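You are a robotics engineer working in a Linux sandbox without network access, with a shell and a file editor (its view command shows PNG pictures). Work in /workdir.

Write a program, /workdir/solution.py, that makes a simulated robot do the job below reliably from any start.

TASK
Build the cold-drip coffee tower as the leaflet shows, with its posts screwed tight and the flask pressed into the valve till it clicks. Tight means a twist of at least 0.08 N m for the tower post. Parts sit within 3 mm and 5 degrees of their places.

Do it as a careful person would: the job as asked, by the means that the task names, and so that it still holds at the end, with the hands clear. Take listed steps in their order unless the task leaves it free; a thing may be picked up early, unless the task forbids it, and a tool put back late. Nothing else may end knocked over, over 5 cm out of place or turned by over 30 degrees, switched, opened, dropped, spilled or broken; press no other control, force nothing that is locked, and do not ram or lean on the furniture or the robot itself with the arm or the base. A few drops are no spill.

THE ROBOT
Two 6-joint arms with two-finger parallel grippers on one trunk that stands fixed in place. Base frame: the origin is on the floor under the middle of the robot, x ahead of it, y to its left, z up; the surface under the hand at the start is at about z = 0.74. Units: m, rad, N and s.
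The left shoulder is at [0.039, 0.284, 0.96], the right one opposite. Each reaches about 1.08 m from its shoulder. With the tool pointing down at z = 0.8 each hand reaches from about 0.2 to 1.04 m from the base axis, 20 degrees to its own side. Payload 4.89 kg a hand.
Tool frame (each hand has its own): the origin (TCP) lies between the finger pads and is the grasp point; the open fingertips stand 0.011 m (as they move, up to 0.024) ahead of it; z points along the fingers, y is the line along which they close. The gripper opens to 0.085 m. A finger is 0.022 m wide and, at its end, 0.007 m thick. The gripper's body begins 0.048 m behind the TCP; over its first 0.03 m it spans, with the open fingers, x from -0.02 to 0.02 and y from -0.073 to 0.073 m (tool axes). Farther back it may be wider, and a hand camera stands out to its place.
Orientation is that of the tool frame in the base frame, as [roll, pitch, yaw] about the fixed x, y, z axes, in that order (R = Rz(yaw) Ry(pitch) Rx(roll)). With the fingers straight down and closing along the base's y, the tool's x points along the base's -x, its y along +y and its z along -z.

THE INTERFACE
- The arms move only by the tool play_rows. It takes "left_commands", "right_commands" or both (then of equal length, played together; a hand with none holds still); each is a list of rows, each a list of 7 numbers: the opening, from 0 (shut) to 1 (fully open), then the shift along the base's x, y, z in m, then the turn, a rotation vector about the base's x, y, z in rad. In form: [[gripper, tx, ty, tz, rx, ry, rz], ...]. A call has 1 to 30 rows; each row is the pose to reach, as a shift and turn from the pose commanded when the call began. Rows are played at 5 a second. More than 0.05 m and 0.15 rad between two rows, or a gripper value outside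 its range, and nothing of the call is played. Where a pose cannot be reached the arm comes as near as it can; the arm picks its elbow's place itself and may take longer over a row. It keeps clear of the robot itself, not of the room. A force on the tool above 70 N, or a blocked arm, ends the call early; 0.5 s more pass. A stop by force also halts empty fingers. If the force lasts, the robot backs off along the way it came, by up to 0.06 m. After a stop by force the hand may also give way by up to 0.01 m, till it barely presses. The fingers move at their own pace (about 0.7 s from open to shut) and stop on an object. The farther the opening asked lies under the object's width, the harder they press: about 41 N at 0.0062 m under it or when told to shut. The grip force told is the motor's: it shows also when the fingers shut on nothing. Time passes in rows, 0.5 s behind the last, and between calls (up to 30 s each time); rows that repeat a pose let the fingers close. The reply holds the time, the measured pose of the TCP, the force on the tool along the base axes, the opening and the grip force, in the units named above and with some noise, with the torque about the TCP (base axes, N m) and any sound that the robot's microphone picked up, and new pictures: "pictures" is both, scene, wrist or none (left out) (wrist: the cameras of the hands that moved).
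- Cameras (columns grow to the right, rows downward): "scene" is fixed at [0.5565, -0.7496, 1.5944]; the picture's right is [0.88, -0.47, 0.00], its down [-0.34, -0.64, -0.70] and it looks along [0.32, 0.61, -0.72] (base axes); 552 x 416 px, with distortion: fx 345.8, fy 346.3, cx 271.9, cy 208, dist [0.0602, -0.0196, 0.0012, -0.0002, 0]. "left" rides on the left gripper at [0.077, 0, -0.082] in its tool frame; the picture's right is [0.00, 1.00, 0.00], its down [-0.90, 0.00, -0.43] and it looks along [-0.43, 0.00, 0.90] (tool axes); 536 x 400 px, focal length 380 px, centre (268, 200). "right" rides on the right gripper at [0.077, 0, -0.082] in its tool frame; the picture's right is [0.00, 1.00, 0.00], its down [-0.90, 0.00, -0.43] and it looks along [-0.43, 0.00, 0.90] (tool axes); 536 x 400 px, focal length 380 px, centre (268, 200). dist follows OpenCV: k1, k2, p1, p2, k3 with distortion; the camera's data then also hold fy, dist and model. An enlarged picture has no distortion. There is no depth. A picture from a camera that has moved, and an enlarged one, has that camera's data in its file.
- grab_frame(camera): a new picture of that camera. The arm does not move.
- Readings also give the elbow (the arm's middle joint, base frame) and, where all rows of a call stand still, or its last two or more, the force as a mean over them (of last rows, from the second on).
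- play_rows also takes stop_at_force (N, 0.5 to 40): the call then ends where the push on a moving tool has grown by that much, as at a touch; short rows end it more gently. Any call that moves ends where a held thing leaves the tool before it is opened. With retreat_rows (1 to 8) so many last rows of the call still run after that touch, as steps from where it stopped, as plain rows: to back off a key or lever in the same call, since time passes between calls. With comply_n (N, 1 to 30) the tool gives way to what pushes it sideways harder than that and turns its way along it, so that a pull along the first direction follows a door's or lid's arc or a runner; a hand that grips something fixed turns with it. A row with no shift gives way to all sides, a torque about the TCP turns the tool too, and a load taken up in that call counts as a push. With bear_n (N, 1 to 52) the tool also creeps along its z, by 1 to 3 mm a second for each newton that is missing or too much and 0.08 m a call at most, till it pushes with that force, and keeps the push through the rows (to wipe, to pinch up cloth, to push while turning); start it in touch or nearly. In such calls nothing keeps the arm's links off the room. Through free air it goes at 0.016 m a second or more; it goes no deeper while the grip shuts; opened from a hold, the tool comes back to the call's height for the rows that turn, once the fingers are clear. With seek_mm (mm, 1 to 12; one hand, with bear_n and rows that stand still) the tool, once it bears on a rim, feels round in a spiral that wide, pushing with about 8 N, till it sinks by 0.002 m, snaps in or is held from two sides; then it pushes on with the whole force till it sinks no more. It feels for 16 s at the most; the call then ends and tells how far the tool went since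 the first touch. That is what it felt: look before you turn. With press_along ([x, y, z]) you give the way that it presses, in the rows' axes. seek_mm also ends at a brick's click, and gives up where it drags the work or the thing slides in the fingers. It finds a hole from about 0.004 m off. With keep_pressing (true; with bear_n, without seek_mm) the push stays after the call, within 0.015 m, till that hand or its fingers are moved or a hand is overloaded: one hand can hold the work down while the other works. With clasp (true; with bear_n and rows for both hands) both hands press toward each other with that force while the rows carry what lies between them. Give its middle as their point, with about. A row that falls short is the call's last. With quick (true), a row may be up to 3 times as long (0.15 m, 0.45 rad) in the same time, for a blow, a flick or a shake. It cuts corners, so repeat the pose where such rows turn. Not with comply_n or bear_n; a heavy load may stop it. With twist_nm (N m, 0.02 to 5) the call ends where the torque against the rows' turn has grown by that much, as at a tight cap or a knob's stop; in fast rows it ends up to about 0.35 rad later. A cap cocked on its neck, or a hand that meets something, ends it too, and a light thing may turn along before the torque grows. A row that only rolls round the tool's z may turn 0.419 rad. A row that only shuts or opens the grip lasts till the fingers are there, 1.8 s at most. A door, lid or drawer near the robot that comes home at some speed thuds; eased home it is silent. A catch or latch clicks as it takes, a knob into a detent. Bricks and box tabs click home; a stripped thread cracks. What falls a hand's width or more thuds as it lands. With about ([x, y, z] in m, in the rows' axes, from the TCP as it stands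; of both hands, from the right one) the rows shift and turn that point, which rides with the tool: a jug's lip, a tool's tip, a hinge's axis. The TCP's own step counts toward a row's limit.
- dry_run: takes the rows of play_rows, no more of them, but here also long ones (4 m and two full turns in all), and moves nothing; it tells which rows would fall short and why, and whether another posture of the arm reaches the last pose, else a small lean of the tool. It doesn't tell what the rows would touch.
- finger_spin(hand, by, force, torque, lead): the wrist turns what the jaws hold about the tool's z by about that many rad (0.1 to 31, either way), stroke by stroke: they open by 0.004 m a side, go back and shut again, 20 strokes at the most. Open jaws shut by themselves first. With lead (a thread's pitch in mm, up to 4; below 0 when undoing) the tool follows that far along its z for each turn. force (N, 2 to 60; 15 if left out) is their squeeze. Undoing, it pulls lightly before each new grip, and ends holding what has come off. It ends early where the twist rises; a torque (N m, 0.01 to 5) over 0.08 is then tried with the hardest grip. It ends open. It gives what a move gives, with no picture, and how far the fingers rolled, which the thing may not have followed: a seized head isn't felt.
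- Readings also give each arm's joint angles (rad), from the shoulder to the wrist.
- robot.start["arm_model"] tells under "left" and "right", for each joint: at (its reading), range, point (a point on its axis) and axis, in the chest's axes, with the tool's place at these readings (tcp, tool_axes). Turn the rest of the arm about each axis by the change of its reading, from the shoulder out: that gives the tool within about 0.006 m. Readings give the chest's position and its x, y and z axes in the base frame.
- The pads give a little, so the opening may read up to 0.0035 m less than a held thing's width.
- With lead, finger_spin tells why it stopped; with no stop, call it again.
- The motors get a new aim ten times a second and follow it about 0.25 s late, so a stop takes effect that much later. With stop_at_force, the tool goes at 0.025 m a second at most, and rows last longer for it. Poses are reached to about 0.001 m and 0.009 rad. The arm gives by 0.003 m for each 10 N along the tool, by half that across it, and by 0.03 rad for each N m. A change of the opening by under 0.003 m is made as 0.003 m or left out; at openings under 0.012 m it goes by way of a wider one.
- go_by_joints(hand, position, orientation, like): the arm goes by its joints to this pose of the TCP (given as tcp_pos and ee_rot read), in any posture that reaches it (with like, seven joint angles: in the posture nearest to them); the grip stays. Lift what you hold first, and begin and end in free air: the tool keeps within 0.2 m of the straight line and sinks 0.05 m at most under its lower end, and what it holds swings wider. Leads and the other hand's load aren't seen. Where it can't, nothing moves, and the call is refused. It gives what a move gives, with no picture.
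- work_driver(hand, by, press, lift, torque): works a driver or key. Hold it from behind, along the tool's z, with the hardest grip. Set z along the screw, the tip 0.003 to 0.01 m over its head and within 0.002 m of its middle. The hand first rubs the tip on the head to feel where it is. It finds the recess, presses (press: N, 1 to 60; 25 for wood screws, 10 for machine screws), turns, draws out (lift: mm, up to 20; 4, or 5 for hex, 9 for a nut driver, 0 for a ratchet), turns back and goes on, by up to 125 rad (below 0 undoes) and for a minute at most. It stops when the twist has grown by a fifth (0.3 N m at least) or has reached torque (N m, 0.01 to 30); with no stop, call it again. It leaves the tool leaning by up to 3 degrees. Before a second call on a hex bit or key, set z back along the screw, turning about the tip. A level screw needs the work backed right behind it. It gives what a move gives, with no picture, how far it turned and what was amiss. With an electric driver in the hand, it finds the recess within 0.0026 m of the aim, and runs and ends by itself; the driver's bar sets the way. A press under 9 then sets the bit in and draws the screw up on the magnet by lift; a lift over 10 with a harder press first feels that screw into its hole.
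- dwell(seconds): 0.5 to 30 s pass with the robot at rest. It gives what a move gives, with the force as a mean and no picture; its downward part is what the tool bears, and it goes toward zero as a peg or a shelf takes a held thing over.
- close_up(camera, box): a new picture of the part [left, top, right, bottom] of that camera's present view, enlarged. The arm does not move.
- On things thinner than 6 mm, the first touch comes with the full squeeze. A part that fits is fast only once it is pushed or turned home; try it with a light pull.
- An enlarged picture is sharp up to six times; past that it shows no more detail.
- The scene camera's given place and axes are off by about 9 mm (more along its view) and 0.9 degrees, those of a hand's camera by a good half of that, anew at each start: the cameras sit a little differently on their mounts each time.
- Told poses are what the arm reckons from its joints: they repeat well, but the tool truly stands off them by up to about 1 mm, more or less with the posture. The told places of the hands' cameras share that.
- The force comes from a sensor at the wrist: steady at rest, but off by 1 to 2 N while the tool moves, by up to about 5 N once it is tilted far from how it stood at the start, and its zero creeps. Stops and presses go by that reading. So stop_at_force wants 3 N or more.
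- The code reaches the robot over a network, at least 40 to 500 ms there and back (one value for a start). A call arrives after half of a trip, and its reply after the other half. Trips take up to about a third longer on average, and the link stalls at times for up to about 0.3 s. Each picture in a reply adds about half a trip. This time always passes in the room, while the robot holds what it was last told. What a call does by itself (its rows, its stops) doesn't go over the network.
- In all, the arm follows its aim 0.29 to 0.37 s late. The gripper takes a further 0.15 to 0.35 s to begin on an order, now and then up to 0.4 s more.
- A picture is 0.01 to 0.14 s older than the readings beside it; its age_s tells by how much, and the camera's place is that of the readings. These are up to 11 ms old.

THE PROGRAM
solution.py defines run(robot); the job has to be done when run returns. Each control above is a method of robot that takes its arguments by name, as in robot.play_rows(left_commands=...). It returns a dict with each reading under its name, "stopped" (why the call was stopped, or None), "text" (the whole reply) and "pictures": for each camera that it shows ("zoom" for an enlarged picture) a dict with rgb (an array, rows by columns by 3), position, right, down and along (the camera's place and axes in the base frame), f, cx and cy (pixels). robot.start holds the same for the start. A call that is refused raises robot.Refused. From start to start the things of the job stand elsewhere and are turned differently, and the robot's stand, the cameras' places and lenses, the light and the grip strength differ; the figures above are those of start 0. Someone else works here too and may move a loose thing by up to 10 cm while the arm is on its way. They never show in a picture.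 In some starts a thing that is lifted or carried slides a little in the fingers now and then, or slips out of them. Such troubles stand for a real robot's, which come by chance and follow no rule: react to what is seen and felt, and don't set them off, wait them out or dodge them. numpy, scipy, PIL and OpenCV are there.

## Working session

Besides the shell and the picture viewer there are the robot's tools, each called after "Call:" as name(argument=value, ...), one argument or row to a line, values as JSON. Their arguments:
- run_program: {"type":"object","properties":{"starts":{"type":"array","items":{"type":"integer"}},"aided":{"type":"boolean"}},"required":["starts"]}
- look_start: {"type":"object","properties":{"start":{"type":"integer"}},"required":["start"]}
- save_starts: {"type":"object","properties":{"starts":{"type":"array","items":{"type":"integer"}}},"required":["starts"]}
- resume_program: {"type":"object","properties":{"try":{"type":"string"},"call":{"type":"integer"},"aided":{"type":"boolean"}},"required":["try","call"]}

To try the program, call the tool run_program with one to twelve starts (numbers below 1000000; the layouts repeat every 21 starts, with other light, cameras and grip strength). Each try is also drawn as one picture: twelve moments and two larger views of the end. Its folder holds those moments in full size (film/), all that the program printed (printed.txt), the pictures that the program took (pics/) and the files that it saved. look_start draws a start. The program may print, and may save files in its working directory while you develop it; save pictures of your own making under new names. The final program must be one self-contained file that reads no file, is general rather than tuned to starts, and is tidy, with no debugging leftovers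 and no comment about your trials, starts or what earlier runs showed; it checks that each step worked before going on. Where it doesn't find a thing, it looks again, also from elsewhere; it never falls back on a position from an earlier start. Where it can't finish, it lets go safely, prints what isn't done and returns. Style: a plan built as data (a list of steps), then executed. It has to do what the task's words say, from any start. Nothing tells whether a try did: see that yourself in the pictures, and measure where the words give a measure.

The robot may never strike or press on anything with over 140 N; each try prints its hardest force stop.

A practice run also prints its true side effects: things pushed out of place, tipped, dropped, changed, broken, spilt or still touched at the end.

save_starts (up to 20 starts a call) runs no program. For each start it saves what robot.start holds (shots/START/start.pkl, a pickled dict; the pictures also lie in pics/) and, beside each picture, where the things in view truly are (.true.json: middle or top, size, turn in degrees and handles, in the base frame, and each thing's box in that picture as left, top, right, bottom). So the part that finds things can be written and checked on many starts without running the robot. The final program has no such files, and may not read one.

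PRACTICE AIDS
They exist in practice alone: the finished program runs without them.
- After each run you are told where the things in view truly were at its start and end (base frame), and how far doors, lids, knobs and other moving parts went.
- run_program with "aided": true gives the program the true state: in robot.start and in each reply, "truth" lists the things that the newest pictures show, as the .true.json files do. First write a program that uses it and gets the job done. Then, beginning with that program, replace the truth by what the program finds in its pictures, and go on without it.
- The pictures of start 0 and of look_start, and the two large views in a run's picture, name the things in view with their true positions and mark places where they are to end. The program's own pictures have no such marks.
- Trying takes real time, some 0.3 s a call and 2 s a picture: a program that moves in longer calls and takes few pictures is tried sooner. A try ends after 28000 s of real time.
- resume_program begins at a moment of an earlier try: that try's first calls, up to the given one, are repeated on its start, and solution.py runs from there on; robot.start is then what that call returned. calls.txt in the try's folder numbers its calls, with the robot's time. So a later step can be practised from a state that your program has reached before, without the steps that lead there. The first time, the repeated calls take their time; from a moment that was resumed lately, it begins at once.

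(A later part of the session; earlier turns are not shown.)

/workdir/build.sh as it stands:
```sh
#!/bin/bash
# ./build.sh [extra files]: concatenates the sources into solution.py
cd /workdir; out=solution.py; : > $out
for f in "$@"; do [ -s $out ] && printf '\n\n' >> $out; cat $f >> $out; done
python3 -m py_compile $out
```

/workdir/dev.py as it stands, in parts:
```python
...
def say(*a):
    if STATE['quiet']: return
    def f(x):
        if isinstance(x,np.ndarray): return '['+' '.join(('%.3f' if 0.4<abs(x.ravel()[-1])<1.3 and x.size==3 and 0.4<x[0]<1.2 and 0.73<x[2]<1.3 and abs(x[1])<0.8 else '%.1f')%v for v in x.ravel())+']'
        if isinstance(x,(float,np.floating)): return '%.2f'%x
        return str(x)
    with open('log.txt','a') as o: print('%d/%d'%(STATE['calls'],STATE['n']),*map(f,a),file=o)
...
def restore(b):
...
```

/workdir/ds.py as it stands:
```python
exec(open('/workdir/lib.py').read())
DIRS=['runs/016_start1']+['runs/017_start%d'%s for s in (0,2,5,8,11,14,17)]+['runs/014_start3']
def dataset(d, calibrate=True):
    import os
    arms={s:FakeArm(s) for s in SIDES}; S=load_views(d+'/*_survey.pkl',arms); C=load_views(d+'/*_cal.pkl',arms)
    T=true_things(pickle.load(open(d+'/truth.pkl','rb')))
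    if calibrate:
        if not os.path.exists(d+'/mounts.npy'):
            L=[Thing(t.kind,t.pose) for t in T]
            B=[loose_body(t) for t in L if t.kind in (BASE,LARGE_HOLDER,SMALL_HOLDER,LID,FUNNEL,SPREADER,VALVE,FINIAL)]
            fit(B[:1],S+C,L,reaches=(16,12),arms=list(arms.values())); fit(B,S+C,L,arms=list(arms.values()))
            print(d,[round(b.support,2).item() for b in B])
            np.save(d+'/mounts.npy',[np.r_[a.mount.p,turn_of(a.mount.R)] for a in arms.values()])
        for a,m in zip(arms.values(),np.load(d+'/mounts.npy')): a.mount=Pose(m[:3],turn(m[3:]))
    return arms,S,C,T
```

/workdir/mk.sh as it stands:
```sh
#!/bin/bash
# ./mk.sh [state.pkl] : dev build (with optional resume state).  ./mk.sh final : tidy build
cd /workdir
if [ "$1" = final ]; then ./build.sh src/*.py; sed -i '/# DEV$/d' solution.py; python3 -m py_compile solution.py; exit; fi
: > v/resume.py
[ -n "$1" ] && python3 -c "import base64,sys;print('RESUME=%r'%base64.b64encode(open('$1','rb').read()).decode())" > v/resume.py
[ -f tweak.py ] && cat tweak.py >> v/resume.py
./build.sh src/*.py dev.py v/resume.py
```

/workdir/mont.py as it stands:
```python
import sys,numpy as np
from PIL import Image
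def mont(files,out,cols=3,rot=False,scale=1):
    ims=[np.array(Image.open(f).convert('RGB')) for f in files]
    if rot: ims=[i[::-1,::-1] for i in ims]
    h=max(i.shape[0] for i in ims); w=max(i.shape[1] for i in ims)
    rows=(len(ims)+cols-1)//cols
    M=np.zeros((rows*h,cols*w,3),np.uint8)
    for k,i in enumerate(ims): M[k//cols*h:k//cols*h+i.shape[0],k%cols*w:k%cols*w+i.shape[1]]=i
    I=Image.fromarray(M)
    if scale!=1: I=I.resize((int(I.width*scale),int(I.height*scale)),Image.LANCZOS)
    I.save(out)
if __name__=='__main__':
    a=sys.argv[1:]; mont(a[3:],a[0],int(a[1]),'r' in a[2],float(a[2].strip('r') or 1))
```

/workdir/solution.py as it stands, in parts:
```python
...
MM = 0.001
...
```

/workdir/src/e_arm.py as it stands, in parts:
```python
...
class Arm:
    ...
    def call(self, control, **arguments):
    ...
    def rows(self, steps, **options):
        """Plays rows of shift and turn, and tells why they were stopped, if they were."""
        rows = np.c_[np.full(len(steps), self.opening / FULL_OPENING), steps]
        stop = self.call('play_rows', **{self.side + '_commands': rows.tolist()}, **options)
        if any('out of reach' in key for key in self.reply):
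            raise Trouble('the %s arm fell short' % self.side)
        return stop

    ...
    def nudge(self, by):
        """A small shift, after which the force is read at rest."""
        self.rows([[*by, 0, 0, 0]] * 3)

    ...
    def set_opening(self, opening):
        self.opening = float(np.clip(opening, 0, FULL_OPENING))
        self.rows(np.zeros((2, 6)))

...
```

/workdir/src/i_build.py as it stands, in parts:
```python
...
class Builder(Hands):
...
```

```bash
cd /workdir; cat src/i_build.py src/j_plan.py dev.py
```

```text
# ---------------------------------------------------------------- building

LEAD, THREAD_DEPTH = 1.25, 3.5 * MM
STROKE, TIGHT = 0.4, 0.15
RECESS_FLOOR = TABLE + 0.018


@dataclass(eq=False)
class Step:
    """A part goes onto another, with its lowest point so high above the other's. The last stretch is inside."""
    words: str
    action: object
    part: Kind = None
    onto: Kind = None
    height: float = 0
    inside: float = 0
    corner: int = None


def bearers(bench, step):
    """The built parts that take the step's part."""
    things = [thing for thing in bench.all(step.onto) if thing.state == 'built']
    if step.onto is POST:
        base = bench.all(BASE)[0].pose
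        things.sort(key=lambda post: (bearing(base.inverse().place(post.pose.p)) + 1) % (2 * np.pi))
        return things if step.corner is None else things[step.corner:step.corner + 1]
    return things


def goal(bench, step):
    things = bearers(bench, step)
    middle = np.mean([thing.pose.p for thing in things], 0)
    frame = Pose(middle + step.height * MM * UP, yawed(bearing(things[0].pose.p - middle)))
    if step.part is POST:
        return frame.shifted(HOLE_CIRCLE * MM * level(things[0].pose.yaw + THIRDS[step.corner]))
    return frame


def tower_stop(bench, step, thing):
    return Stop(bench, thing, goal(bench, step), False, step.inside * MM)


def next_part(bench, step):
    """A part for the step. Of several, one that isn't hemmed in by the others comes first."""
    return min((thing for thing in bench.all(step.part) if thing.state != 'built'),
               key=lambda thing: thing.pose.p[1] + thing.pose.p[0] / 2)


def foresee(bench, site, plan):
    """For each step that fits a part: the step, its part and the bench as it will be by then."""
    copies = {thing: Thing(thing.kind, thing.pose, thing.state) for thing in bench.things}
    later = replace(bench, things=list(copies.values()))
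    base = later.all(BASE)[0]
    base.pose, base.state = Pose(site, base.pose.R), 'built'
    for step in plan:
        if step.onto:
            part = next_part(later, step)
            yield step, next(thing for thing in copies if copies[thing] is part), later, part
            part.pose, part.state = goal(later, step), 'built'


def plan_relay(bench, thing, site, later, part, step):
    """A move to a free spot from which the part can go into the tower by the time of its step."""
    start, end = Stop(bench, thing, thing.pose, True), tower_stop(later, step, part)
    best, least = None, np.inf
    for count, pose in enumerate(free_spots(bench, thing, site)):
        onward = plan_move(Stop(later, part, pose, True), end)
        move = onward and plan_move(start, Stop(bench, thing, pose, False))
        if move and move.cost + onward.cost < least:
            best, least = move, move.cost + onward.cost
        if least < EASY + 0.3 * count:
            break
    return best


EASY = 4.0


class Builder(Hands):
    def __init__(self, robot, plan):
        super().__init__(robot)
        self.plan, self.done = plan, {}

    def tower(self):
        return [thing for thing in self.bench.things if thing.state == 'built']

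    def survey(self, step):
        bench, views = self.bench, []
        for arm in self.arms.values():
            arm.shift(Pose(np.r_[arm.pose.p[:2], max(SAFE_HEIGHT, arm.pose.p[2])], arm.pose.R), 0.04)
        bench.things = []
        for arm in self.arms.values():
            for pose in survey_poses(arm.side):
                self.travel(arm, pose)
                views.append(arm.look())
        bench.map_table(views)
        bench.take_stock(views)
        bench.calibrate(views)
        for place in [(x, y, TABLE) for y in (-0.3, 0.0, 0.4) for x in (0.65, 0.9)]:
            if bench.missing():
                views.append(self.look_at(np.array(place), 0.5, (0.0, 0.3)))
                bench.take_stock(views)
        if set(bench.missing()) - {BLOCK}:
            raise Trouble('not in view: ' + ', '.join(kind.name for kind in bench.missing()))
        for arm in reversed(self.arms.values()):
            views += self.circle_base(arm)
        bench.calibrate(views)
        bench.refit(views)
        bench.calibrate(views)
        bench.map_table(views)
        audit(self)  # DEV

    def circle_base(self, arm):
        """Views of the base from near and far with the wrist rolled, which tell how the camera sits."""
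        top, views = self.bench.all(BASE)[0].pose.p + BASE.height * UP, []
        tilts, headings = (grid.ravel() for grid in np.meshgrid(np.arange(0, 0.8, 0.1), np.arange(-0.9, 1, 0.3)))
        leans = yawed(bearing(top - shoulder(arm.side)) + headings) @ pitched(tilts) @ FINGERS_DOWN
        for distance, roll in ((0.3, 2), (0.3, 0), (0.3, -2), (0.13, -2), (0.13, 0), (0.13, 2)):
            tools = backed(Pose(top, leans @ yawed(roll * SIDES[arm.side])), distance)
            cost = awkwardness(self.space(arm), [tools]) + tilts + 0.1 * np.abs(headings)
            if cost.min() < 2:
                self.travel(arm, tools[cost.argmin()])
                views.append(arm.look())
        return views

    def find_lost(self):
        for thing in self.bench.things:
            if thing.state == 'lost':
                self.find_again(thing)

    def next_relay(self, site):
        """The next part to put aside, being in the base's way or out of reach once the tower stands, and its move."""
        hemmed_in = None
        for step, thing, later, part in foresee(self.bench, site, self.plan):
            if crowding(self.bench, thing, site[None])[0] > 0 and thing.kind is not POST or not plan_move(
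                    Stop(later, part, part.pose, True), tower_stop(later, step, part)):
                move = plan_relay(self.bench, thing, site, later, part, step)
                if move:
                    return thing, move
                if crowding(self.bench, thing, site[None])[0] > 0:
                    hemmed_in = thing
        if hemmed_in:
            raise Trouble('no way to put the %s aside' % hemmed_in.kind.name)
        return None

    def place_base(self, step):
        """Clears a site that both arms reach, and slides the base there."""
        base, site = self.bench.all(BASE)[0], choose_site(self.bench)
        say('site', site, 'from', base.pose.p)  # DEV
        for _ in range(20):
            self.find_lost()
            relay = self.next_relay(site)
            if relay:
                self.set_down(self.take(*relay), relay[1])
            elif norm(site - base.pose.p) > 0.008:
                self.slide_base(base, site)
            else:
                base.state = 'built'
                return base
        raise Trouble('the base did not get to its site')

    def slide_base(self, base, site):
        """Draws the base along by its recess, with the fingers shut."""
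        way = (site - base.pose.p) / norm(site - base.pose.p)
        tilts, headings, rolls = (grid.ravel() for grid in np.meshgrid(np.arange(0, 0.7, 0.1), np.arange(-1.2, 1.3, 0.3),
                                                                       np.arange(12) * np.pi / 6))
        options = []
        for arm in self.arms.values():
            turns = yawed(bearing(base.pose.p - shoulder(arm.side)) + headings) @ pitched(tilts) @ FINGERS_DOWN @ yawed(rolls)
            tips = np.linspace(base.pose.p + 0.014 * way, site + 0.026 * way, 5) + (RECESS_FLOOR - TABLE) * UP
            tips = np.vstack([tips, tips[[0, -1]] + STANDOFF * UP])
            cost = 2 * tilts + 0.3 * np.abs(np.sin(rolls)) + awkwardness(
                Space(arm.side, self.bench.drums(base), hand_spheres(0)), [backed(Pose(tip, turns), fingertip(0)) for tip in tips])
            options.append((cost.min(), arm, backed(Pose(tips[0], turns[cost.argmin()]), fingertip(0))))
        least, arm, tool = min(options, key=lambda option: option[0])
        if least == np.inf:
            raise Trouble('the base is out of reach')
        arm.opening, before = 0.0, base.pose.p
        self.travel(arm, tool.shifted(STANDOFF * UP))
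        self.locate(base, self.look(arm))
        if any(thing.state == 'lost' for thing in self.bench.things):
            return
        tool = tool.shifted(base.pose.p - before)
        arm.shift(tool.shifted(0.02 * UP))
        arm.way_out = tool.shifted(STANDOFF * UP)
        if not arm.feel(tool.shifted(-0.008 * UP), 4, 0.002):
            raise Trouble('the fingers did not find the recess')
        say('recess at', (arm.pose.p - tool.p) / MM, arm.side, 'tilt', np.degrees(np.arccos(-tool.R[2, 2])))  # DEV
        whole = site - base.pose.p + 0.008 * way
        count = int(norm(whole) / 0.004) + 1
        for rows in np.array_split(np.arange(count), count // 30 + 1):
            arm.rows([[*(whole * (row + 1) / count), 0, 0, 0] for row in range(len(rows))], bear_n=15, press_along=[0, 0, -1])
        base.pose, arm.way_out = Pose(site, base.pose.R), arm.pose.shifted(STANDOFF * UP)
        self.leave(arm)
        views = [self.look_at(site, 0.33, (0.0, 0.2))]
        if not self.bench.search(base, views, False):
            base.state = 'lost'
        say('base now', (base.pose.p - site) / MM)  # DEV

    def fit_part(self, step):
        """Takes a part, by way of a free spot if it has to be gripped anew, and seats it in the tower."""
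        self.find_lost()
        bench, thing = self.bench, next_part(self.bench, step)
        for _ in range(2):
            move = plan_move(Stop(bench, thing, thing.pose, True), tower_stop(bench, step, thing))
            if move:
                break
            relay = plan_relay(bench, thing, bench.all(BASE)[0].pose.p, bench, thing, step)
            if relay:
                self.set_down(self.take(thing, relay), relay)
        else:
            raise Trouble('no grip takes the %s to its place' % thing.kind.name)
        arm = self.take(thing, move)
        self.carry(arm, move)
        self.seat(arm, step)
        if thing.kind is FLASK:
            self.press(arm, goal(bench, step))
        self.let_go(arm, 'loose')
        thing.pose = alike(thing, goal(bench, step))
        self.confirm(thing, self.look(arm))
        return thing

    def sight_tower(self, view, things):
        """Fits the whole tower, and then these parts of it."""
        present = self.bench.present()
        base = self.bench.all(BASE)[0]
        before = base.pose
        body = fit([Body(self.tower(), [0.01, 0.01, FIRM, FIRM, FIRM, 0.1], Pose(base.pose.p))], [view], present, (12, 6, 2))
        say('  tower', (base.pose.p - before.p)[:2] / MM, np.degrees(wrapped(base.pose.yaw - before.yaw)), 'support', body.support, body.marks)  # DEV
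        if not body.found:
            raise Trouble('the tower is not where it was')
        if base not in things:
            middle = Pose(np.mean([thing.pose.p for thing in things], 0))
            body = fit([Body(things, NEAR + [0.02 if len(things) > 1 else FIRM], middle)], [view], present, (4, 2))
            say('  bearer', (np.mean([thing.pose.p for thing in things], 0) - middle.p)[:2] / MM, 'support', body.support, body.marks)  # DEV
        show(view, self.tower(), present)  # DEV

    def seat(self, arm, step):
        bench, inside = self.bench, step.inside * MM
        for attempt in range(3):
            for _ in range(2):
                view = self.look(arm)
                self.check_hold(arm, view)
                self.sight_tower(view, bearers(bench, step))
                place = goal(bench, step)
                over = arm.load.pose.p[2] - place.p[2]
                if over < inside + 0.1:
                    break
                arm.bring(place.shifted(over * UP))
                if arm.feel(arm.pose.shifted((inside + 0.06 - over) * UP), 6):
                    raise Trouble('the hand met the tower')
            arm.bring(place.shifted((inside + 0.02) * UP))
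            arm.bring(place.shifted((inside + 0.004) * UP))
            arm.way_out = Pose(np.r_[arm.pose.p[:2], arm.way_out.p[2]], arm.pose.R)
            if self.work_in(arm, place, min(0.0025, inside / 2) + 0.008 * (step.part is FLASK)):
                return
            arm.shift(arm.pose.shifted((place.p[2] + inside + 0.045 - arm.load.pose.p[2]) * UP), 0.008)
        raise Trouble('the %s does not go into its place' % step.part.name)

    def work_in(self, arm, place, near_enough):
        """Lowers the load, and gives way sideways to whatever it meets. Tells whether it got home."""
        arm.nudge(np.zeros(3))
        free_force, free_torque, blocks = arm.force, arm.torque, 0
        while blocks < 7:
            left = arm.load.pose.p[2] - place.p[2]
            touched = arm.feel(arm.pose.shifted(-min(left + 0.004, 0.035) * UP), 4, 0.002)
            say('  felt', touched, (arm.load.pose.p - place.p) / MM, arm.force - free_force)  # DEV
            arm.nudge(-0.001 * touched * UP)
            push, left = arm.force - free_force, arm.load.pose.p[2] - place.p[2]
            twist = arm.torque - free_torque - np.cross(arm.load.pose.p - arm.pose.p, push)
            say('   then', (arm.load.pose.p - place.p) / MM, push, 'twist', twist * 100)  # DEV
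            if left < near_enough and (touched or left < -0.003):
                return True
            sideways = push * [1, 1, 0]
            if touched and push[2] > 2:
                blocks += 1
                way = sideways if norm(sideways) > 0.25 * push[2] else np.cross(twist, UP)
                arm.nudge(0.003 * UP + 0.0007 * way / (norm(way) + 1e-9))
            elif norm(sideways) > 1.5:
                arm.nudge(0.00012 * sideways)
            blocks += 0.25
        return False

    def press(self, arm, place):
        """Presses the flask down till it clicks, and keeps the push upright as it grows."""
        for _ in range(25):
            arm.nudge(np.array([0, 0, -0.001]))
            say('  press', (arm.load.pose.p - place.p) / MM, arm.force, arm.width / MM, {k: v for k, v in arm.reply.items() if 'sound' in k or 'hear' in k or 'micro' in k})  # DEV
            if 'click' in arm.reply['text']:
                say(arm.reply['text'][-400:], list(arm.reply))  # DEV
                return
            if arm.force[2] > 50:
                break
            arm.nudge(0.00012 * arm.force * [1, 1, 0])

    def confirm(self, thing, view):
        """Checks that a part that was let go of has stayed in its place."""
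        place = thing.pose
        body = fit([Body([thing], NEAR + [FIRM], Pose(place.p))], [view], self.bench.present(), (6, 3, 2))
        say('confirm', thing.kind.name, (thing.pose.p - place.p) / MM, 'support', body.support, body.marks)  # DEV
        show(view, [thing], self.bench.present())  # DEV
        if not body.found or norm(thing.pose.p - place.p) > 0.004:
            thing.state = 'lost'
            raise Trouble('the %s did not stay in its place' % thing.kind.name)
        thing.pose, thing.state = place, 'built'

    def screw_post(self, step):
        """Turns the post by its tip, stroke by stroke, till the twist rises."""
        post = self.done[self.plan[self.plan.index(step) - 1]]
        grip, options = grips(POST)[0], []
        for arm in self.arms.values():
            space = Space(arm.side, self.bench.drums(post), hand_spheres(0.022, 0.014))
            tools = (post.pose @ grip.tool).spun(np.arange(32) * STROKE)
            cost = awkwardness(space, [tools, tools.shifted(0.05 * UP)])
            rolls = posture(arm.side, tools)[0][:, 5]
            cost[1:][np.abs(np.diff(rolls)) > 1] = np.inf
            options += [(cost[first:first + rows + 1].max() - 0.3 * rows, arm, first, rows)
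                        for first in range(16) for rows in range(2, 14)]
        least, arm, first, rows = min(options, key=lambda option: option[0])
        if least == np.inf:
            raise Trouble('the post is out of reach')
        arm.opening = 0.022
        self.travel(arm, (post.pose @ grip.tool).spun(first * STROKE).shifted(0.05 * UP))
        self.sight_tower(self.look(arm), self.bench.all(BASE))
        tool = (post.pose @ grip.tool).spun(first * STROKE)
        arm.way_out = tool.shifted(0.05 * UP)
        arm.settle(tool.shifted(0.035 * UP))
        if arm.feel(tool, 6):
            raise Trouble('the fingers met the post')
        arm.settle(tool)
        turned_by, angles = 0, np.arange(1, rows + 1) * STROKE
        while turned_by < 36:
            arm.set_opening(0.0)
            say('  stroke', arm.side, rows, 'width', arm.width / MM, arm.force)  # DEV
            if arm.width < 0.003:
                raise Trouble('the post is not between the fingers')
            start = arm.pose
            stop = arm.rows([[0, 0, -angle * LEAD * MM / (2 * np.pi), 0, 0, -angle] for angle in angles], twist_nm=0.12)
            angle = (start.yaw - arm.pose.yaw + 0.3) % (2 * np.pi) - 0.3
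            turned_by += angle
            arm.set_opening(0.02)
            back = np.linspace(0, angle, int(abs(angle) / STROKE) + 2)[1:]
            arm.rows([[0, 0, (start.p - arm.pose.p)[2] * share / angle, 0, 0, share] for share in back])
            arm.settle(tool, 0.4 * MM)
            if stop:
                break
        stop = arm.call('finger_spin', hand=arm.side, by=3, force=25, torque=TIGHT, lead=LEAD)
        say('screwed', turned_by, stop, arm.reply.get('fingers rolled'))  # DEV
        arm.set_opening(0.022)
        self.leave(arm)
        if not stop or 'torque' not in stop:
            raise Trouble('the post did not come tight')
        post.pose = post.pose.shifted(-THREAD_DEPTH * UP)
        return post

    def recover(self):
        for arm in self.arms.values():
            if arm.load and arm.width < arm.opening + 0.002:
                arm.load.state, arm.load = 'lost', None
            self.leave(arm)
# ---------------------------------------------------------------- the leaflet's steps

FIT, SCREW = Builder.fit_part, Builder.screw_post
PLAN = [
    Step('find the parts', Builder.survey),
    Step('set the base in its place', Builder.place_base),
    Step('stand the first post in its hole', FIT, POST, BASE, height=20, inside=4, corner=0),
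    Step('screw the first post tight', SCREW),
    Step('stand the second post in its hole', FIT, POST, BASE, height=20, inside=4, corner=1),
    Step('screw the second post tight', SCREW),
    Step('stand the third post in its hole', FIT, POST, BASE, height=20, inside=4, corner=2),
    Step('screw the third post tight', SCREW),
    Step('put the carafe in the recess', FIT, CARAFE, BASE, height=18, inside=6),
    Step('put the funnel on the carafe', FIT, FUNNEL, CARAFE, height=93, inside=7),
    Step('slide the large holder down the posts', FIT, LARGE_HOLDER, POST, height=134.5, inside=162.5),
    Step('put the cup in the large holder', FIT, CUP, LARGE_HOLDER, height=-3, inside=18),
    Step('lay the spreader in the cup', FIT, SPREADER, CUP, height=74, inside=24),
    Step('put the small holder on the posts', FIT, SMALL_HOLDER, POST, height=270, inside=27),
    Step('cap the first post', FIT, FINIAL, POST, height=285, inside=12, corner=0),
    Step('cap the second post', FIT, FINIAL, POST, height=285, inside=12, corner=1),
    Step('cap the third post', FIT, FINIAL, POST, height=285, inside=12, corner=2),
    Step('put the valve in the small holder', FIT, VALVE, SMALL_HOLDER, height=-9, inside=24),
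    Step('press the flask into the valve till it clicks', FIT, FLASK, VALVE, height=32, inside=20),
    Step('put the lid on the flask', FIT, LID, FLASK, height=117, inside=8),
]
ATTEMPTS = 1


def run(robot):
    builder, attempts = Builder(robot, PLAN), dict.fromkeys(PLAN, 0)
    restore(builder)  # DEV
    while len(builder.done) < len(PLAN):
        step = next(step for step in PLAN if step not in builder.done)
        if attempts[step] == ATTEMPTS:
            break
        attempts[step] += 1
        checkpoint(builder, step)  # DEV
        try:
            builder.done[step] = step.action(builder, step)
        except Trouble as trouble:
            print('%s: %s' % (step.words, trouble))
            say('TROUBLE', trouble)  # DEV
            builder.recover()
    for step in PLAN:
        if step not in builder.done:
            print('not done:', step.words)
            break  # DEV
# ---- development helpers (not part of the final program)
import pickle, time
class View0:
    def __init__(s, arm, pic): s.pic=pic
def keep(name, arm, pic=None, **more):
    pic = pic or arm.reply['pictures'][arm.side]
    pickle.dump(dict(pic=pic, side=arm.side, tcp=arm.pose.p, R=arm.pose.R, width=arm.width, truth=arm.reply.get('truth'), **more), open(name+'.pkl','wb'))
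    cv2.imwrite(name+'.png', pic['rgb'][..., ::-1])
KINDS = {'weighted tower base':BASE,'tower post':POST,'glass carafe':CARAFE,'china funnel':FUNNEL,'large cup holder':LARGE_HOLDER,'small cup holder':SMALL_HOLDER,'grounds cup':CUP,'drip spreader':SPREADER,'brass finial':FINIAL,'drip valve':VALVE,'water flask':FLASK,'flask lid':LID}
def true_things(truth):
    out=[]
    for t in truth:
        k=KINDS.get(t['name'])
        if not k: continue
        c=np.array(t['centre'],float); yaw=np.radians(t['yaw']); R=yawed(yaw+np.pi/2)
        if t['tilt']>2 and k is FLASK and t.get('handles'):
            a=np.array(t['handles'][0])-c; R=swing(UP,a/norm(a))
        p=c-R@UP*k.height/2
        if k in (LARGE_HOLDER,SMALL_HOLDER): p=p-R@[0.0185,0,0]
        if t['tilt']==0 and abs(p[2]-TABLE)<0.001: p[2]=TABLE
        out.append(Thing(k,Pose(p,R)))
    return out
class FakeArm:
    def __init__(s, side): s.side=side; s.mount=CAMERA; s.table_tint=None
def load_views(pattern, arms=None):
    import glob
    arms = arms or {s:FakeArm(s) for s in SIDES}; out=[]
    for f in sorted(glob.glob(pattern)):
        d=pickle.load(open(f,'rb')); a=arms[d['side']]; a.pose=Pose(d['tcp'],d['R']); a.width=d['width']
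        v=View(a,d['pic']); v.raw=d['pic']['rgb']; v.name=f.split('/')[-1][:-4]; v.data=d; out.append(v)
    return out
def overlay(view, things, others=(), scale=2, reach=2, crop=None):
    im=cv2.resize(view.raw,None,fx=scale,fy=scale,interpolation=cv2.INTER_CUBIC); allp=[]
    for t in things:
        for P,N,c in view.outline(t,view.hulls({*things,*others})):
            if not len(P): continue
            uv=view.project(t.pose.place(P)); q,g=view.edges(uv,N,c,reach); allp.append(uv)
            for a,b,k in zip(uv,q,g):
                ok=k>0.35 and norm(a-b)<1.5
                cv2.circle(im,tuple((((a+.5)*scale-.5)*8).round().astype(int)),8,(0,255,0) if ok else (255,0,255),-1,shift=3)
    if crop and allp:
        c=(np.vstack(allp).min(0)+np.vstack(allp).max(0))/2*scale
        im=cv2.getRectSubPix(im,(crop,crop),tuple(map(float,c.round())))
    return im[::-1,::-1]
def sheet(ims, cols, name='v/a.png'):
    h=max(i.shape[0] for i in ims); w=max(i.shape[1] for i in ims); M=np.zeros(((len(ims)+cols-1)//cols*h,cols*w,3),np.uint8)
    for k,i in enumerate(ims): M[k//cols*h:k//cols*h+i.shape[0],k%cols*w:k%cols*w+i.shape[1]]=i
    cv2.imwrite(name,M[...,::-1])
LOG=[]
STATE=dict(n=0,calls=0,quiet=False,shown=0)
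def say(*a):
    if STATE['quiet']: return
    def f(x):
        if isinstance(x,np.ndarray): return '['+' '.join(('%.3f' if 0.4<abs(x.ravel()[-1])<1.3 and x.size==3 and 0.4<x[0]<1.2 and 0.73<x[2]<1.3 and abs(x[1])<0.8 else '%.1f')%v for v in x.ravel())+']'
        if isinstance(x,(float,np.floating)): return '%.2f'%x
        return str(x)
    with open('log.txt','a') as o: print('%d/%d'%(STATE['calls'],STATE['n']),*map(f,a),file=o)
def remember(arm):
    STATE['n']+=1; pic=arm.reply['pictures'][arm.side]
    pickle.dump(dict(pic=pic,side=arm.side,tcp=arm.pose.p,R=arm.pose.R,width=arm.width,mount=(arm.mount.p,arm.mount.R),tint=arm.table_tint,
        truth=arm.reply.get('truth'),things=[(t.kind.name,t.pose.p,t.pose.R,t.state) for t in STATE['builder'].bench.things]),open('view%03d.pkl'%STATE['n'],'wb'))
    STATE['raw']=pic['rgb']
def show(view,things,others):
    view.raw=STATE['raw']; im=overlay(view,things,others,scale=1); STATE['shown']+=1
    im=np.ascontiguousarray(im); cv2.putText(im,'%d %s'%(STATE['n'],things[0].kind.name),(4,392),0,0.6,(255,255,0),2)
    cv2.imwrite('fit%03d_%03d.jpg'%(STATE['n'],STATE['shown']),im[...,::-1],[cv2.IMWRITE_JPEG_QUALITY,92])
def audit(b):
    say('mounts',*[(CAMERA.inverse()@a.mount).p/MM for a in b.arms.values()],[(t.kind.name,t.middle.round(3)[:2].tolist()) for t in b.bench.things if t.kind in (FLASK,BLOCK)])
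ALLK={k.name:k for k in (BASE,POST,CARAFE,FUNNEL,LARGE_HOLDER,SMALL_HOLDER,CUP,SPREADER,FINIAL,VALVE,FLASK,LID,RACK,BLOCK)}
def checkpoint(b,step):
    k=b.plan.index(step); say('== step',k,step.words,'t',max(a.reply['time_s'] for a in b.arms.values()))
    T=b.bench.things
    pickle.dump(dict(things=[(t.kind.name,t.pose.p,t.pose.R,t.state) for t in T],edge=b.bench.edge,leaflet=b.bench.leaflet,calls=STATE['calls'],n=STATE['n'],
        arms={s:(a.mount.p,a.mount.R,a.table_tint,a.opening) for s,a in b.arms.items()},done={b.plan.index(s):(T.index(t) if t in T else None) for s,t in b.done.items()}),open('state%02d_%d.pkl'%(k,STATE['calls']),'wb'))
def load_state(b,f):
    d=pickle.load(open(f,'rb')) if isinstance(f,str) else f; T=[Thing(ALLK[n],Pose(p,R),s) for n,p,R,s in d['things']]
    b.bench.things,b.bench.edge,b.bench.leaflet=T,d['edge'],d['leaflet']
    for s,(p,R,tint,o) in d['arms'].items(): a=b.arms[s]; a.mount,a.table_tint,a.opening=Pose(p,R),tint,o
    b.done={b.plan[k]:(None if i is None else T[i]) for k,i in d['done'].items()}; STATE['calls'],STATE['n']=d['calls'],d['n']
RESUME=None
def restore(b):
    STATE['builder']=b
    class Counting:
        def __init__(s,r): s.r=r; s.Refused=r.Refused
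        def __getattr__(s,name):
            def f(**k):
                STATE['calls']+=1; return getattr(s.r,name)(**k)
            return f
    for a in b.arms.values(): a.robot=Counting(a.robot)
    if RESUME:
        import base64; load_state(b,pickle.loads(base64.b64decode(RESUME)))
```

```bash
cd /workdir; ls tweak.py 2>/dev/null; ./mk.sh; cat plan_test.py
```

```text
exec(open('ds.py').read())
import sys,os
STATE['quiet']=True
def bench_of(s):
    st=pickle.load(open('shots/%d/start.pkl'%s,'rb')); import json
    truth={}
    for f in glob.glob('shots/%d/pics/*scene.true.json'%s):
        j=json.load(open(f)); truth=j['things'] if isinstance(j,dict) else j
    T=true_things(truth); posts=sorted([t for t in T if t.kind is POST],key=lambda t:t.pose.p[1])
    T.append(Thing(RACK,Pose(posts[1].pose.p*[1,1,0]+TABLE*UP,yawed(bearing(posts[0].pose.p-posts[2].pose.p))),'fixed'))
    f=[t for t in T if t.kind is FLASK][0]; b=Bench(T,np.array([[0.555,-0.6],[1.25,-0.6],[1.25,0.8],[0.555,0.8]]))
    d=[d for d in DIRS if d.endswith('start%d'%s)]
    if d:
        k=pickle.load(open(d[0]+'/bench.pk','rb')); b.edge,b.leaflet=k['edge'],k['leaflet']; T+=[Thing(BLOCK,Pose(p,R),'fixed') for n,p,R in k['fixed'] if n=='block']
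    elif f.pose.tilt<0.1: T.append(Thing(BLOCK,Pose(f.pose.p*[1,1,0]+TABLE*UP),'fixed'))
    return b
def desc(m): return '%s%d%s:%.1f'%(m.side[0],np.degrees(np.arccos(-m.grip.tool.R[2,2])).round(),'u' if m.grip.tool.R[2,0]<=0 else 'o',m.cost) if m else 'NONE'
for s in map(int,sys.argv[1:]):
    b=bench_of(s); B=Builder.__new__(Builder); B.bench,B.plan=b,PLAN; t0=time.time(); base=b.all(BASE)[0]
    site=choose_site(b); print(s,len(b.things),base.pose.p[:2],'->',site[:2],end=' ')
    try:
        for _ in range(12):
            r=B.next_relay(site)
            if not r: break
            t,m=r; t.pose=m.end.best(m.side,m.grip)[1]; print(t.kind.name,desc(m),end='; ')
    except Trouble as e: print('TROUBLE',e)
    print('\n    ',' '.join(step.part.name[:3]+' '+desc(plan_move(Stop(later,part,part.pose,True),tower_stop(later,step,part))) for step,thing,later,part in foresee(b,site,PLAN)),'%.0fs'%(time.time()-t0),flush=True)
```

Call:
run_program(
  starts=[0],
)

```text
start 0: the program ran to its end; ended at 406 s after 159 calls; force stops 0; side effects: none; picture: runs/018_start0/film.png
truly, at the start (base frame, m): weighted tower base middle [0.758, 0.097, 0.752], turned -92.0 degrees; brass finial middle [0.671, -0.321, 0.751], turned -32.0 degrees; brass finial middle [0.794, -0.136, 0.751], turned 18.0 degrees; brass finial middle [0.901, 0.076, 0.751], turned 0.0 degrees; large cup holder middle [0.686, 0.316, 0.747], turned 14.0 degrees; small cup holder middle [0.775, 0.583, 0.747], turned -3.0 degrees; glass carafe middle [0.679, -0.085, 0.79], turned -2.0 degrees; china funnel middle [0.641, -0.194, 0.751], turned 35.0 degrees; grounds cup middle [0.87, -0.302, 0.789], turned 173.0 degrees; drip spreader middle [0.74, -0.367, 0.762], turned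 -170.0 degrees; drip valve middle [0.83, -0.08, 0.766], turned 63.0 degrees; flask lid middle [0.827, -0.201, 0.75], turned 26.0 degrees; tower post middle [0.893, 0.385, 0.894], turned -110.0 degrees; tower post middle [0.874, 0.334, 0.894], turned -110.0 degrees; tower post middle [0.855, 0.282, 0.894], turned -110.0 degrees; water flask middle [0.571, -0.354, 0.781], turned -107.0 degrees
truly, at the end (base frame, m): weighted tower base middle [0.686, 0.035, 0.752], turned -97.0 degrees; brass finial middle [0.671, -0.321, 0.751], turned -32.0 degrees; brass finial middle [0.794, -0.136, 0.751], turned 18.0 degrees; brass finial middle [0.901, 0.076, 0.751], turned 0.0 degrees; large cup holder middle [0.686, 0.316, 0.747], turned 14.0 degrees; small cup holder middle [0.775, 0.583, 0.747], turned -3.0 degrees; glass carafe middle [0.718, -0.138, 0.79], turned 83.0 degrees; china funnel middle [0.641, -0.194, 0.751], turned 35.0 degrees; grounds cup middle [0.87, -0.302, 0.789], turned 173.0 degrees; drip spreader middle [0.74, -0.367, 0.762], turned -170.0 degrees; drip valve middle [0.83, -0.08, 0.766], turned 63.0 degrees; flask lid middle [0.827, -0.201, 0.75], turned 26.0 degrees; tower post middle [0.893, 0.385, 0.894], turned -110.0 degrees; tower post middle [0.874, 0.334, 0.894], turned -110.0 degrees; tower post middle [0.76, 0.027, 0.905], turned -121.0 degrees; water flask middle [0.571, -0.354, 0.781], turned -107.0 degrees
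screw the first post tight: the post did not come tight
not done: screw the first post tight
```

```bash
cd /workdir/runs/018_start0; ls | head -80; cat log.txt; tail -15 calls.txt | cut -c1-250
```

```text
calls.txt
film
film.png
fit021_001.jpg
fit022_002.jpg
fit023_003.jpg
fit024_004.jpg
fit026_005.jpg
fit027_006.jpg
fit028_007.jpg
fit028_008.jpg
fit029_009.jpg
fit030_010.jpg
log.txt
pics
printed.txt
solution.py
state00_0.pkl
state01_50.pkl
state02_85.pkl
state03_118.pkl
view001.pkl
view002.pkl
view003.pkl
view004.pkl
view005.pkl
view006.pkl
view007.pkl
view008.pkl
view009.pkl
view010.pkl
view011.pkl
view012.pkl
view013.pkl
view014.pkl
view015.pkl
view016.pkl
view017.pkl
view018.pkl
view019.pkl
view020.pkl
view021.pkl
view022.pkl
view023.pkl
view024.pkl
view025.pkl
view026.pkl
view027.pkl
view028.pkl
view029.pkl
view030.pkl
0/0 == step 0 find the parts t 0.00
50/20 mounts [1.0 -5.1 3.0] [-0.6 2.1 10.0] [('flask', [0.57, -0.353]), ('block', [0.74, -0.27])]
50/20 == step 1 set the base in its place t 129.80
50/20 site [0.675 0.035 0.740] from [0.758 0.097 0.740]
50/20 take carafe right tilt 0.00 under
54/21 locate carafe [-0.2 0.3 -0.0] tilt 0.00 support 0.55
60/21   width 48.10 force [-0.2 -0.3 -0.4]
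61/22   hold [-9.4 -0.8 2.7] [0.4 -5.1 0.1] support 0.54 173
65/23   hold [-5.2 -0.8 1.9] [0.5 -2.7 0.1] support 0.67 178
65/23   SLID
72/23 set down carafe [0.715 -0.140 0.740] True 1.97
78/24 locate base [-0.0 -0.2 0.0] tilt 0.00 support 0.98
80/24 recess at [-0.3 0.1 -0.6] left tilt 0.00
85/25 base now [6.0 2.9 -0.0]
85/25 == step 2 stand the first post in its hole t 247.50
85/25 take post left tilt 12.00 over
88/26 locate post [-1.0 1.0 -0.0] tilt 0.43 support 0.86
94/26   width 8.00 force [-0.2 0.0 -0.9]
95/27   hold [-2.1 -0.4 2.2] [0.1 -0.0 0.0] support 0.97 39
99/28   hold [0.1 -0.7 4.7] [0.1 0.8 0.0] support 0.82 51
99/28   tower [-0.3 0.8] 0.30 support 0.99 129
113/28   felt False [-0.2 0.4 -3.9] [0.0 -0.5 0.3]
114/28    then [0.4 0.4 -4.8] [1.1 0.3 -1.2] twist [-0.1 29.3 -1.0]
118/29 confirm post [1.1 -2.1 -0.0] support 0.78 45
118/29 == step 3 screw the first post tight t 322.60
120/30   tower [1.4 -1.0] -0.84 support 0.93 241
128/30   stroke left 12 width 8.00 [0.7 0.6 -0.4]
135/30   stroke left 12 width 8.00 [2.8 0.7 0.1]
142/30   stroke left 12 width 8.00 [3.2 0.5 1.3]
149/30   stroke left 12 width 8.00 [3.2 -0.2 0.3]
155/30 screwed 19.18 None 3.00
159/30 TROUBLE the post did not come tight
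145 369.6 s play_rows
146 370.7 s play_rows
147 371.8 s play_rows
148 372.9 s play_rows
149 374.4 s play_rows
150 378.2 s play_rows
151 379.7 s play_rows
152 382.8 s play_rows
153 383.9 s play_rows
154 385.0 s play_rows
155 395.6 s finger_spin
156 397.1 s play_rows
157 398.8 s play_rows
158 403.7 s play_rows
159 405.8 s play_rows
```

```bash
cd /workdir; rm -f v/a.png; python3 mont.py v/a.png 3 1 runs/018_start0/fit02[2-9]*.jpg runs/018_start0/fit030*.jpg; cat runs/018_start0/printed.txt; sed -n 1,5p runs/018_start0/calls.txt
```

```text
screw the first post tight: the post did not come tight
not done: screw the first post tight
1 1.5 s play_rows
2 2.8 s play_rows
3 5.1 s play_rows
4 7.4 s play_rows
5 8.3 s play_rows
```

View /workdir/v/a.png

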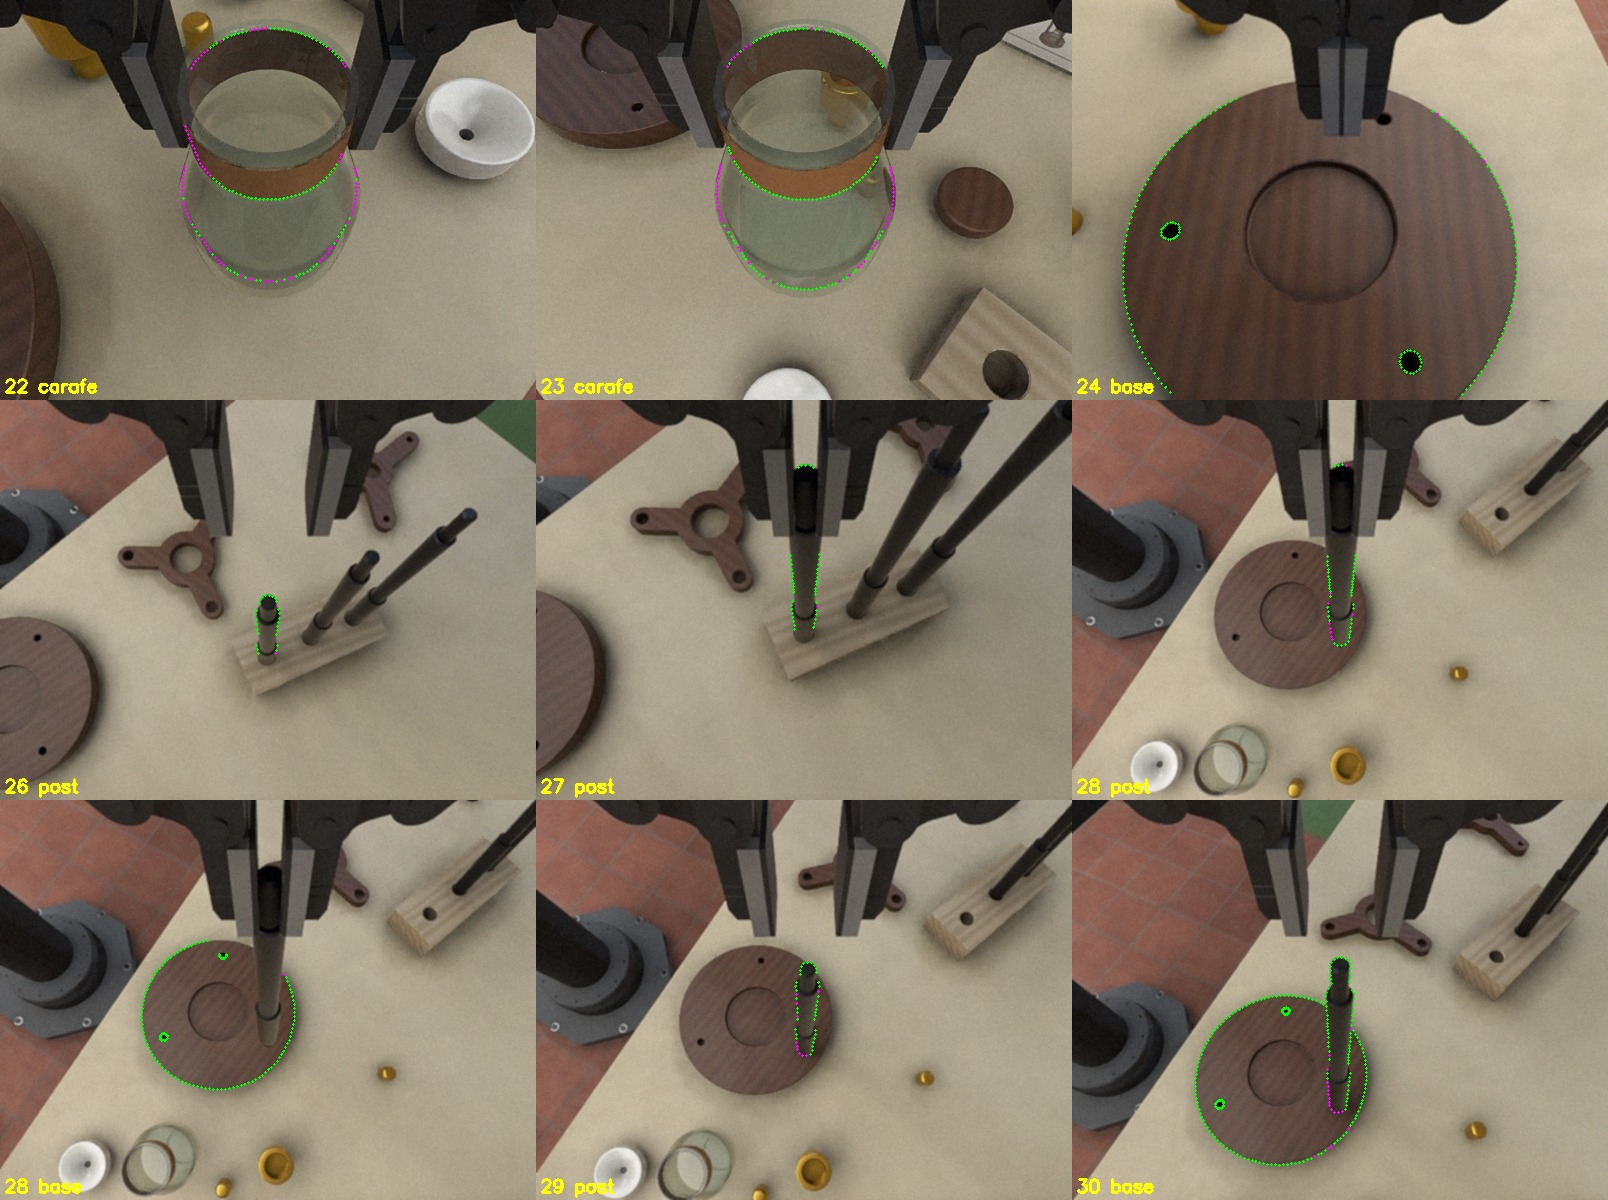

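```bash
cd /workdir; grep -n -B12 -A6 "finger_spin" exp3.py exp4.py | cut -c1-220 | head -90; grep -l "twist at the wrist" runs/*/printed.txt; cat build.sh
```

```text
runs/011_start0/printed.txt
runs/012_start0/printed.txt
runs/012_start21/printed.txt
#!/bin/bash
# ./build.sh [extra files]: concatenates the sources into solution.py
cd /workdir; out=solution.py; : > $out
for f in "$@"; do [ -s $out ] && printf '\n\n' >> $out; cat $f >> $out; done
python3 -m py_compile $out
```

```bash
cd /workdir; grep -n -B14 -A6 "finger_spin" runs/012_start0/solution.py | cut -c1-220 | head -60; cut -c1-420 runs/012_start21/printed.txt | tail -22
```

```text
103-        L.go(L.p+[0,0,0.04]); robot.dwell(seconds=2); posts()
104-        L.go(H+[0,0,1.09],Rz(2.4)@DOWN,g=0.03/0.085); L.go(H+[0,0,1.034],step=0.01)
105-        for s in range(6):
106-            L.go(g=0.006/0.085,hold=4); brief(L,'shut')
107-            rows=[[L.g,0,0,-0.00125*0.4*(i+1)/6.283,0,0,-0.4*(i+1)] for i in range(12)]
108-            # rotation vectors are kept under pi by two calls
109-            for half in range(2):
110-                r=robot.play_rows(left_commands=rows[:6],twist_nm=0.12); L.last=r; brief(L,'twist')
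111-                if r['stopped']: sync(L,r); break
112-                L.p=L.p+rows[5][1:4]; L.R=Rz(-2.4)@L.R
113-            if r['stopped']: break
114-            L.go(g=0.022/0.085,hold=3)
115-            for half in range(2): L.go(R=Rz(2.4)@L.R,rstep=0.41)
116-        posts()
117:        sync(L,robot.finger_spin(hand='left',by=3,force=25,torque=0.15,lead=1.25)); brief(L,'spin')
118-        L.go(g=0.03/0.085,hold=3); L.go(L.p+[0,0,0.06]); B,yaw,_=posts()
119-        for k in range(3): L.go(R=Rz(-L.last['left_joint angles'][6]/(3-k)*-1*-1)@L.R,rstep=0.41) if False else None
120-        robot.go_by_joints(hand='left',position=[0.7,0.25,1.12],orientation=[np.pi,0,np.pi],like=[0.155,0.316,0,1.497,1.812,1.571,0.155]); sync(L,robot.dwell(seconds=0.5))
open       t=271.4 p=[0.7519, 0.1209, 1.0621] rot=[-3.135, 0.421, 2.192] F=[-0.7, 1.8, 0.6] T=[-0.15, -0.1, -0.08] w=0.0201 g=0.1 
[([0.752, 0.121, 0.908], -145.0, 0), ([0.775, -0.005, 0.905], -110.0, 0), ([0.873, 0.078, 0.907], 9.0, 0)] [([0.8, 0.064, 0.752], -79.0, 0)]
[([0.752, 0.121, 0.908], -145.0, 0), ([0.775, -0.005, 0.905], -110.0, 0), ([0.873, 0.078, 0.907], 9.0, 0)] [([0.8, 0.064, 0.752], -79.0, 0)]
SHORT ['left hand out of reach, approached as far as the arm can'] row 19 (row 19: joint 6 at its end (1 is at the shoulder); short by 0.001 m and 0.14 rad)
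shut       t=284.9 p=[0.7549, 0.1225, 1.0342] rot=[3.039, 0.049, -0.101] F=[-0.2, 1.6, 0.2] T=[0.22, -0.13, 0.04] w=0.0144 g=33.3 
twist      t=285.9 p=[0.7549, 0.1221, 1.0343] rot=[3.044, 0.049, -0.11] F=[0.5, 4.1, 0.1] T=[0.14, -0.07, 0.03] w=0.0144 g=32.8 ['left hand out of reach, approached as far as the arm can: row 1 (row 1: joint 6 at its end']
twist      t=286.9 p=[0.7551, 0.122, 1.0344] rot=[3.044, 0.049, -0.11] F=[0.5, 5.3, 0.0] T=[0.13, -0.1, 0.03] w=0.0144 g=32.6 ['left hand out of reach, approached as far as the arm can: row 1 (row 1: joint 6 at its end']
shut       t=295.9 p=[0.7551, 0.1212, 1.0342] rot=[3.051, 0.049, -1.592] F=[-2.9, 1.9, 0.2] T=[-0.08, -0.86, 0.01] w=0.0141 g=44.8 
twist      t=297.9 p=[0.7547, 0.1217, 1.0342] rot=[3.056, 0.052, 2.29] F=[-3.0, 4.2, 2.8] T=[-0.65, 0.39, -0.02] w=0.0141 g=44.9 
twist      t=300.1 p=[0.7548, 0.1219, 1.0327] rot=[3.058, 0.052, -0.112] F=[-3.3, 4.0, 1.1] T=[0.58, -0.24, 0.02] w=0.0141 g=45.0 
shut       t=308.5 p=[0.7555, 0.1209, 1.0332] rot=[3.046, 0.052, -1.59] F=[-0.1, 1.0, -0.1] T=[-0.1, -0.58, -0.01] w=0.0144 g=31.8 
twist      t=310.5 p=[0.7533, 0.1201, 1.0329] rot=[3.052, 0.054, 2.284] F=[-2.7, -1.4, 0.6] T=[-0.63, 0.3, -0.03] w=0.0141 g=31.6 
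twist      t=312.5 p=[0.7541, 0.1225, 1.0325] rot=[3.053, 0.052, -0.113] F=[-2.7, 5.2, 0.5] T=[0.44, -0.1, 0.02] w=0.0141 g=32.7 
shut       t=321.1 p=[0.7555, 0.1209, 1.0324] rot=[3.051, 0.052, -1.597] F=[-1.3, 2.1, 0.0] T=[-0.23, -0.56, -0.01] w=0.0144 g=37.7 
twist      t=323.5 p=[0.7544, 0.122, 1.0322] rot=[3.051, 0.056, 2.293] F=[-0.4, 3.1, 1.7] T=[-0.56, 0.49, -0.01] w=0.0141 g=37.4 
twist      t=325.5 p=[0.7539, 0.1209, 1.0316] rot=[3.053, 0.054, -0.11] F=[-4.6, 3.7, 1.3] T=[0.4, -0.11, 0.04] w=0.0141 g=37.7 
shut       t=333.9 p=[0.7553, 0.1208, 1.031] rot=[3.049, 0.052, -1.59] F=[-1.8, 2.1, -0.3] T=[-0.23, -0.63, 0.0] w=0.0144 g=33.3 
twist      t=336.4 p=[0.7532, 0.1198, 1.0307] rot=[3.053, 0.052, 2.285] F=[-1.9, -3.6, 0.3] T=[-0.59, 0.43, -0.03] w=0.0144 g=32.3 
twist      t=338.3 p=[0.7534, 0.1225, 1.0305] rot=[3.072, 0.047, 0.719] F=[0.3, -0.1, 1.5] T=[0.47, 0.2, -0.15] w=0.0137 g=32.6 ['stopped in row 6 (left hand): the torque grew by the amount asked; the commanded pose is n']
[([0.758, 0.124, 0.905], -108.0, 0), ([0.777, -0.003, 0.905], -112.0, 0), ([0.877, 0.077, 0.908], 7.0, 0)] [([0.804, 0.066, 0.752], -81.0, 0)]
spin       t=352.4 p=[0.7545, 0.1228, 1.0301] rot=[3.126, 0.047, 0.62] F=[-0.4, 2.0, 0.0] T=[-0.29, -0.06, 0.0] w=0.022 g=0.1 ['fingers rolled: 0.0', 'strokes: 2', 'stopped: the twist at the wrist rose to the torque asked for']
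[([0.758, 0.124, 0.905], -109.0, 0), ([0.777, -0.003, 0.905], -112.0, 0), ([0.877, 0.077, 0.907], 7.0, 0)] [([0.804, 0.066, 0.752], -81.0, 0)]
```

```bash
cd /workdir; cat > tweak.py <<'EOF'
def run(robot):
    b=Builder(robot,PLAN); restore(b); arm=b.arms['left']; arm.opening=0.0; tool=arm.pose
    def rep(n): say(n,'yaw',arm.pose.yaw,'z',arm.pose.p[2]/MM,'F',arm.force,'T',arm.torque*100,'w',arm.width/MM,arm.reply['left_grasp_force'],arm.reply['stopped'])
    arm.nudge(np.zeros(3)); rep('start')
    angles=np.arange(1,13)*STROKE
    arm.rows([[0, 0, -angle * LEAD * MM / (2 * np.pi), 0, 0, -angle] for angle in angles], twist_nm=0.12); rep('stroke')
    arm.nudge(np.zeros(3)); rep('rest')
    arm.set_opening(0.02); rep('open'); arm.nudge(np.zeros(3)); rep('rest')
    arm.rows([[0,0,0,0,0,a] for a in (0.4,0.8,1.2,1.6,2.0)]); rep('back')
    arm.set_opening(0.0); arm.nudge(np.zeros(3)); rep('shut')
    for k in range(10):
        arm.rows([[0,0,0,0,0,-0.04]]*3); rep('slow')
    arm.set_opening(0.02); rep('open')
    arm.call('finger_spin', hand='left', by=3, force=25, torque=0.15, lead=LEAD); say(arm.reply['text'])
    arm.call('finger_spin', hand='left', by=1, force=45, torque=0.15, lead=LEAD); say(arm.reply['text'][-500:])
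EOF
./mk.sh runs/018_start0/state03_118.pkl
```

```text
(no output)
```

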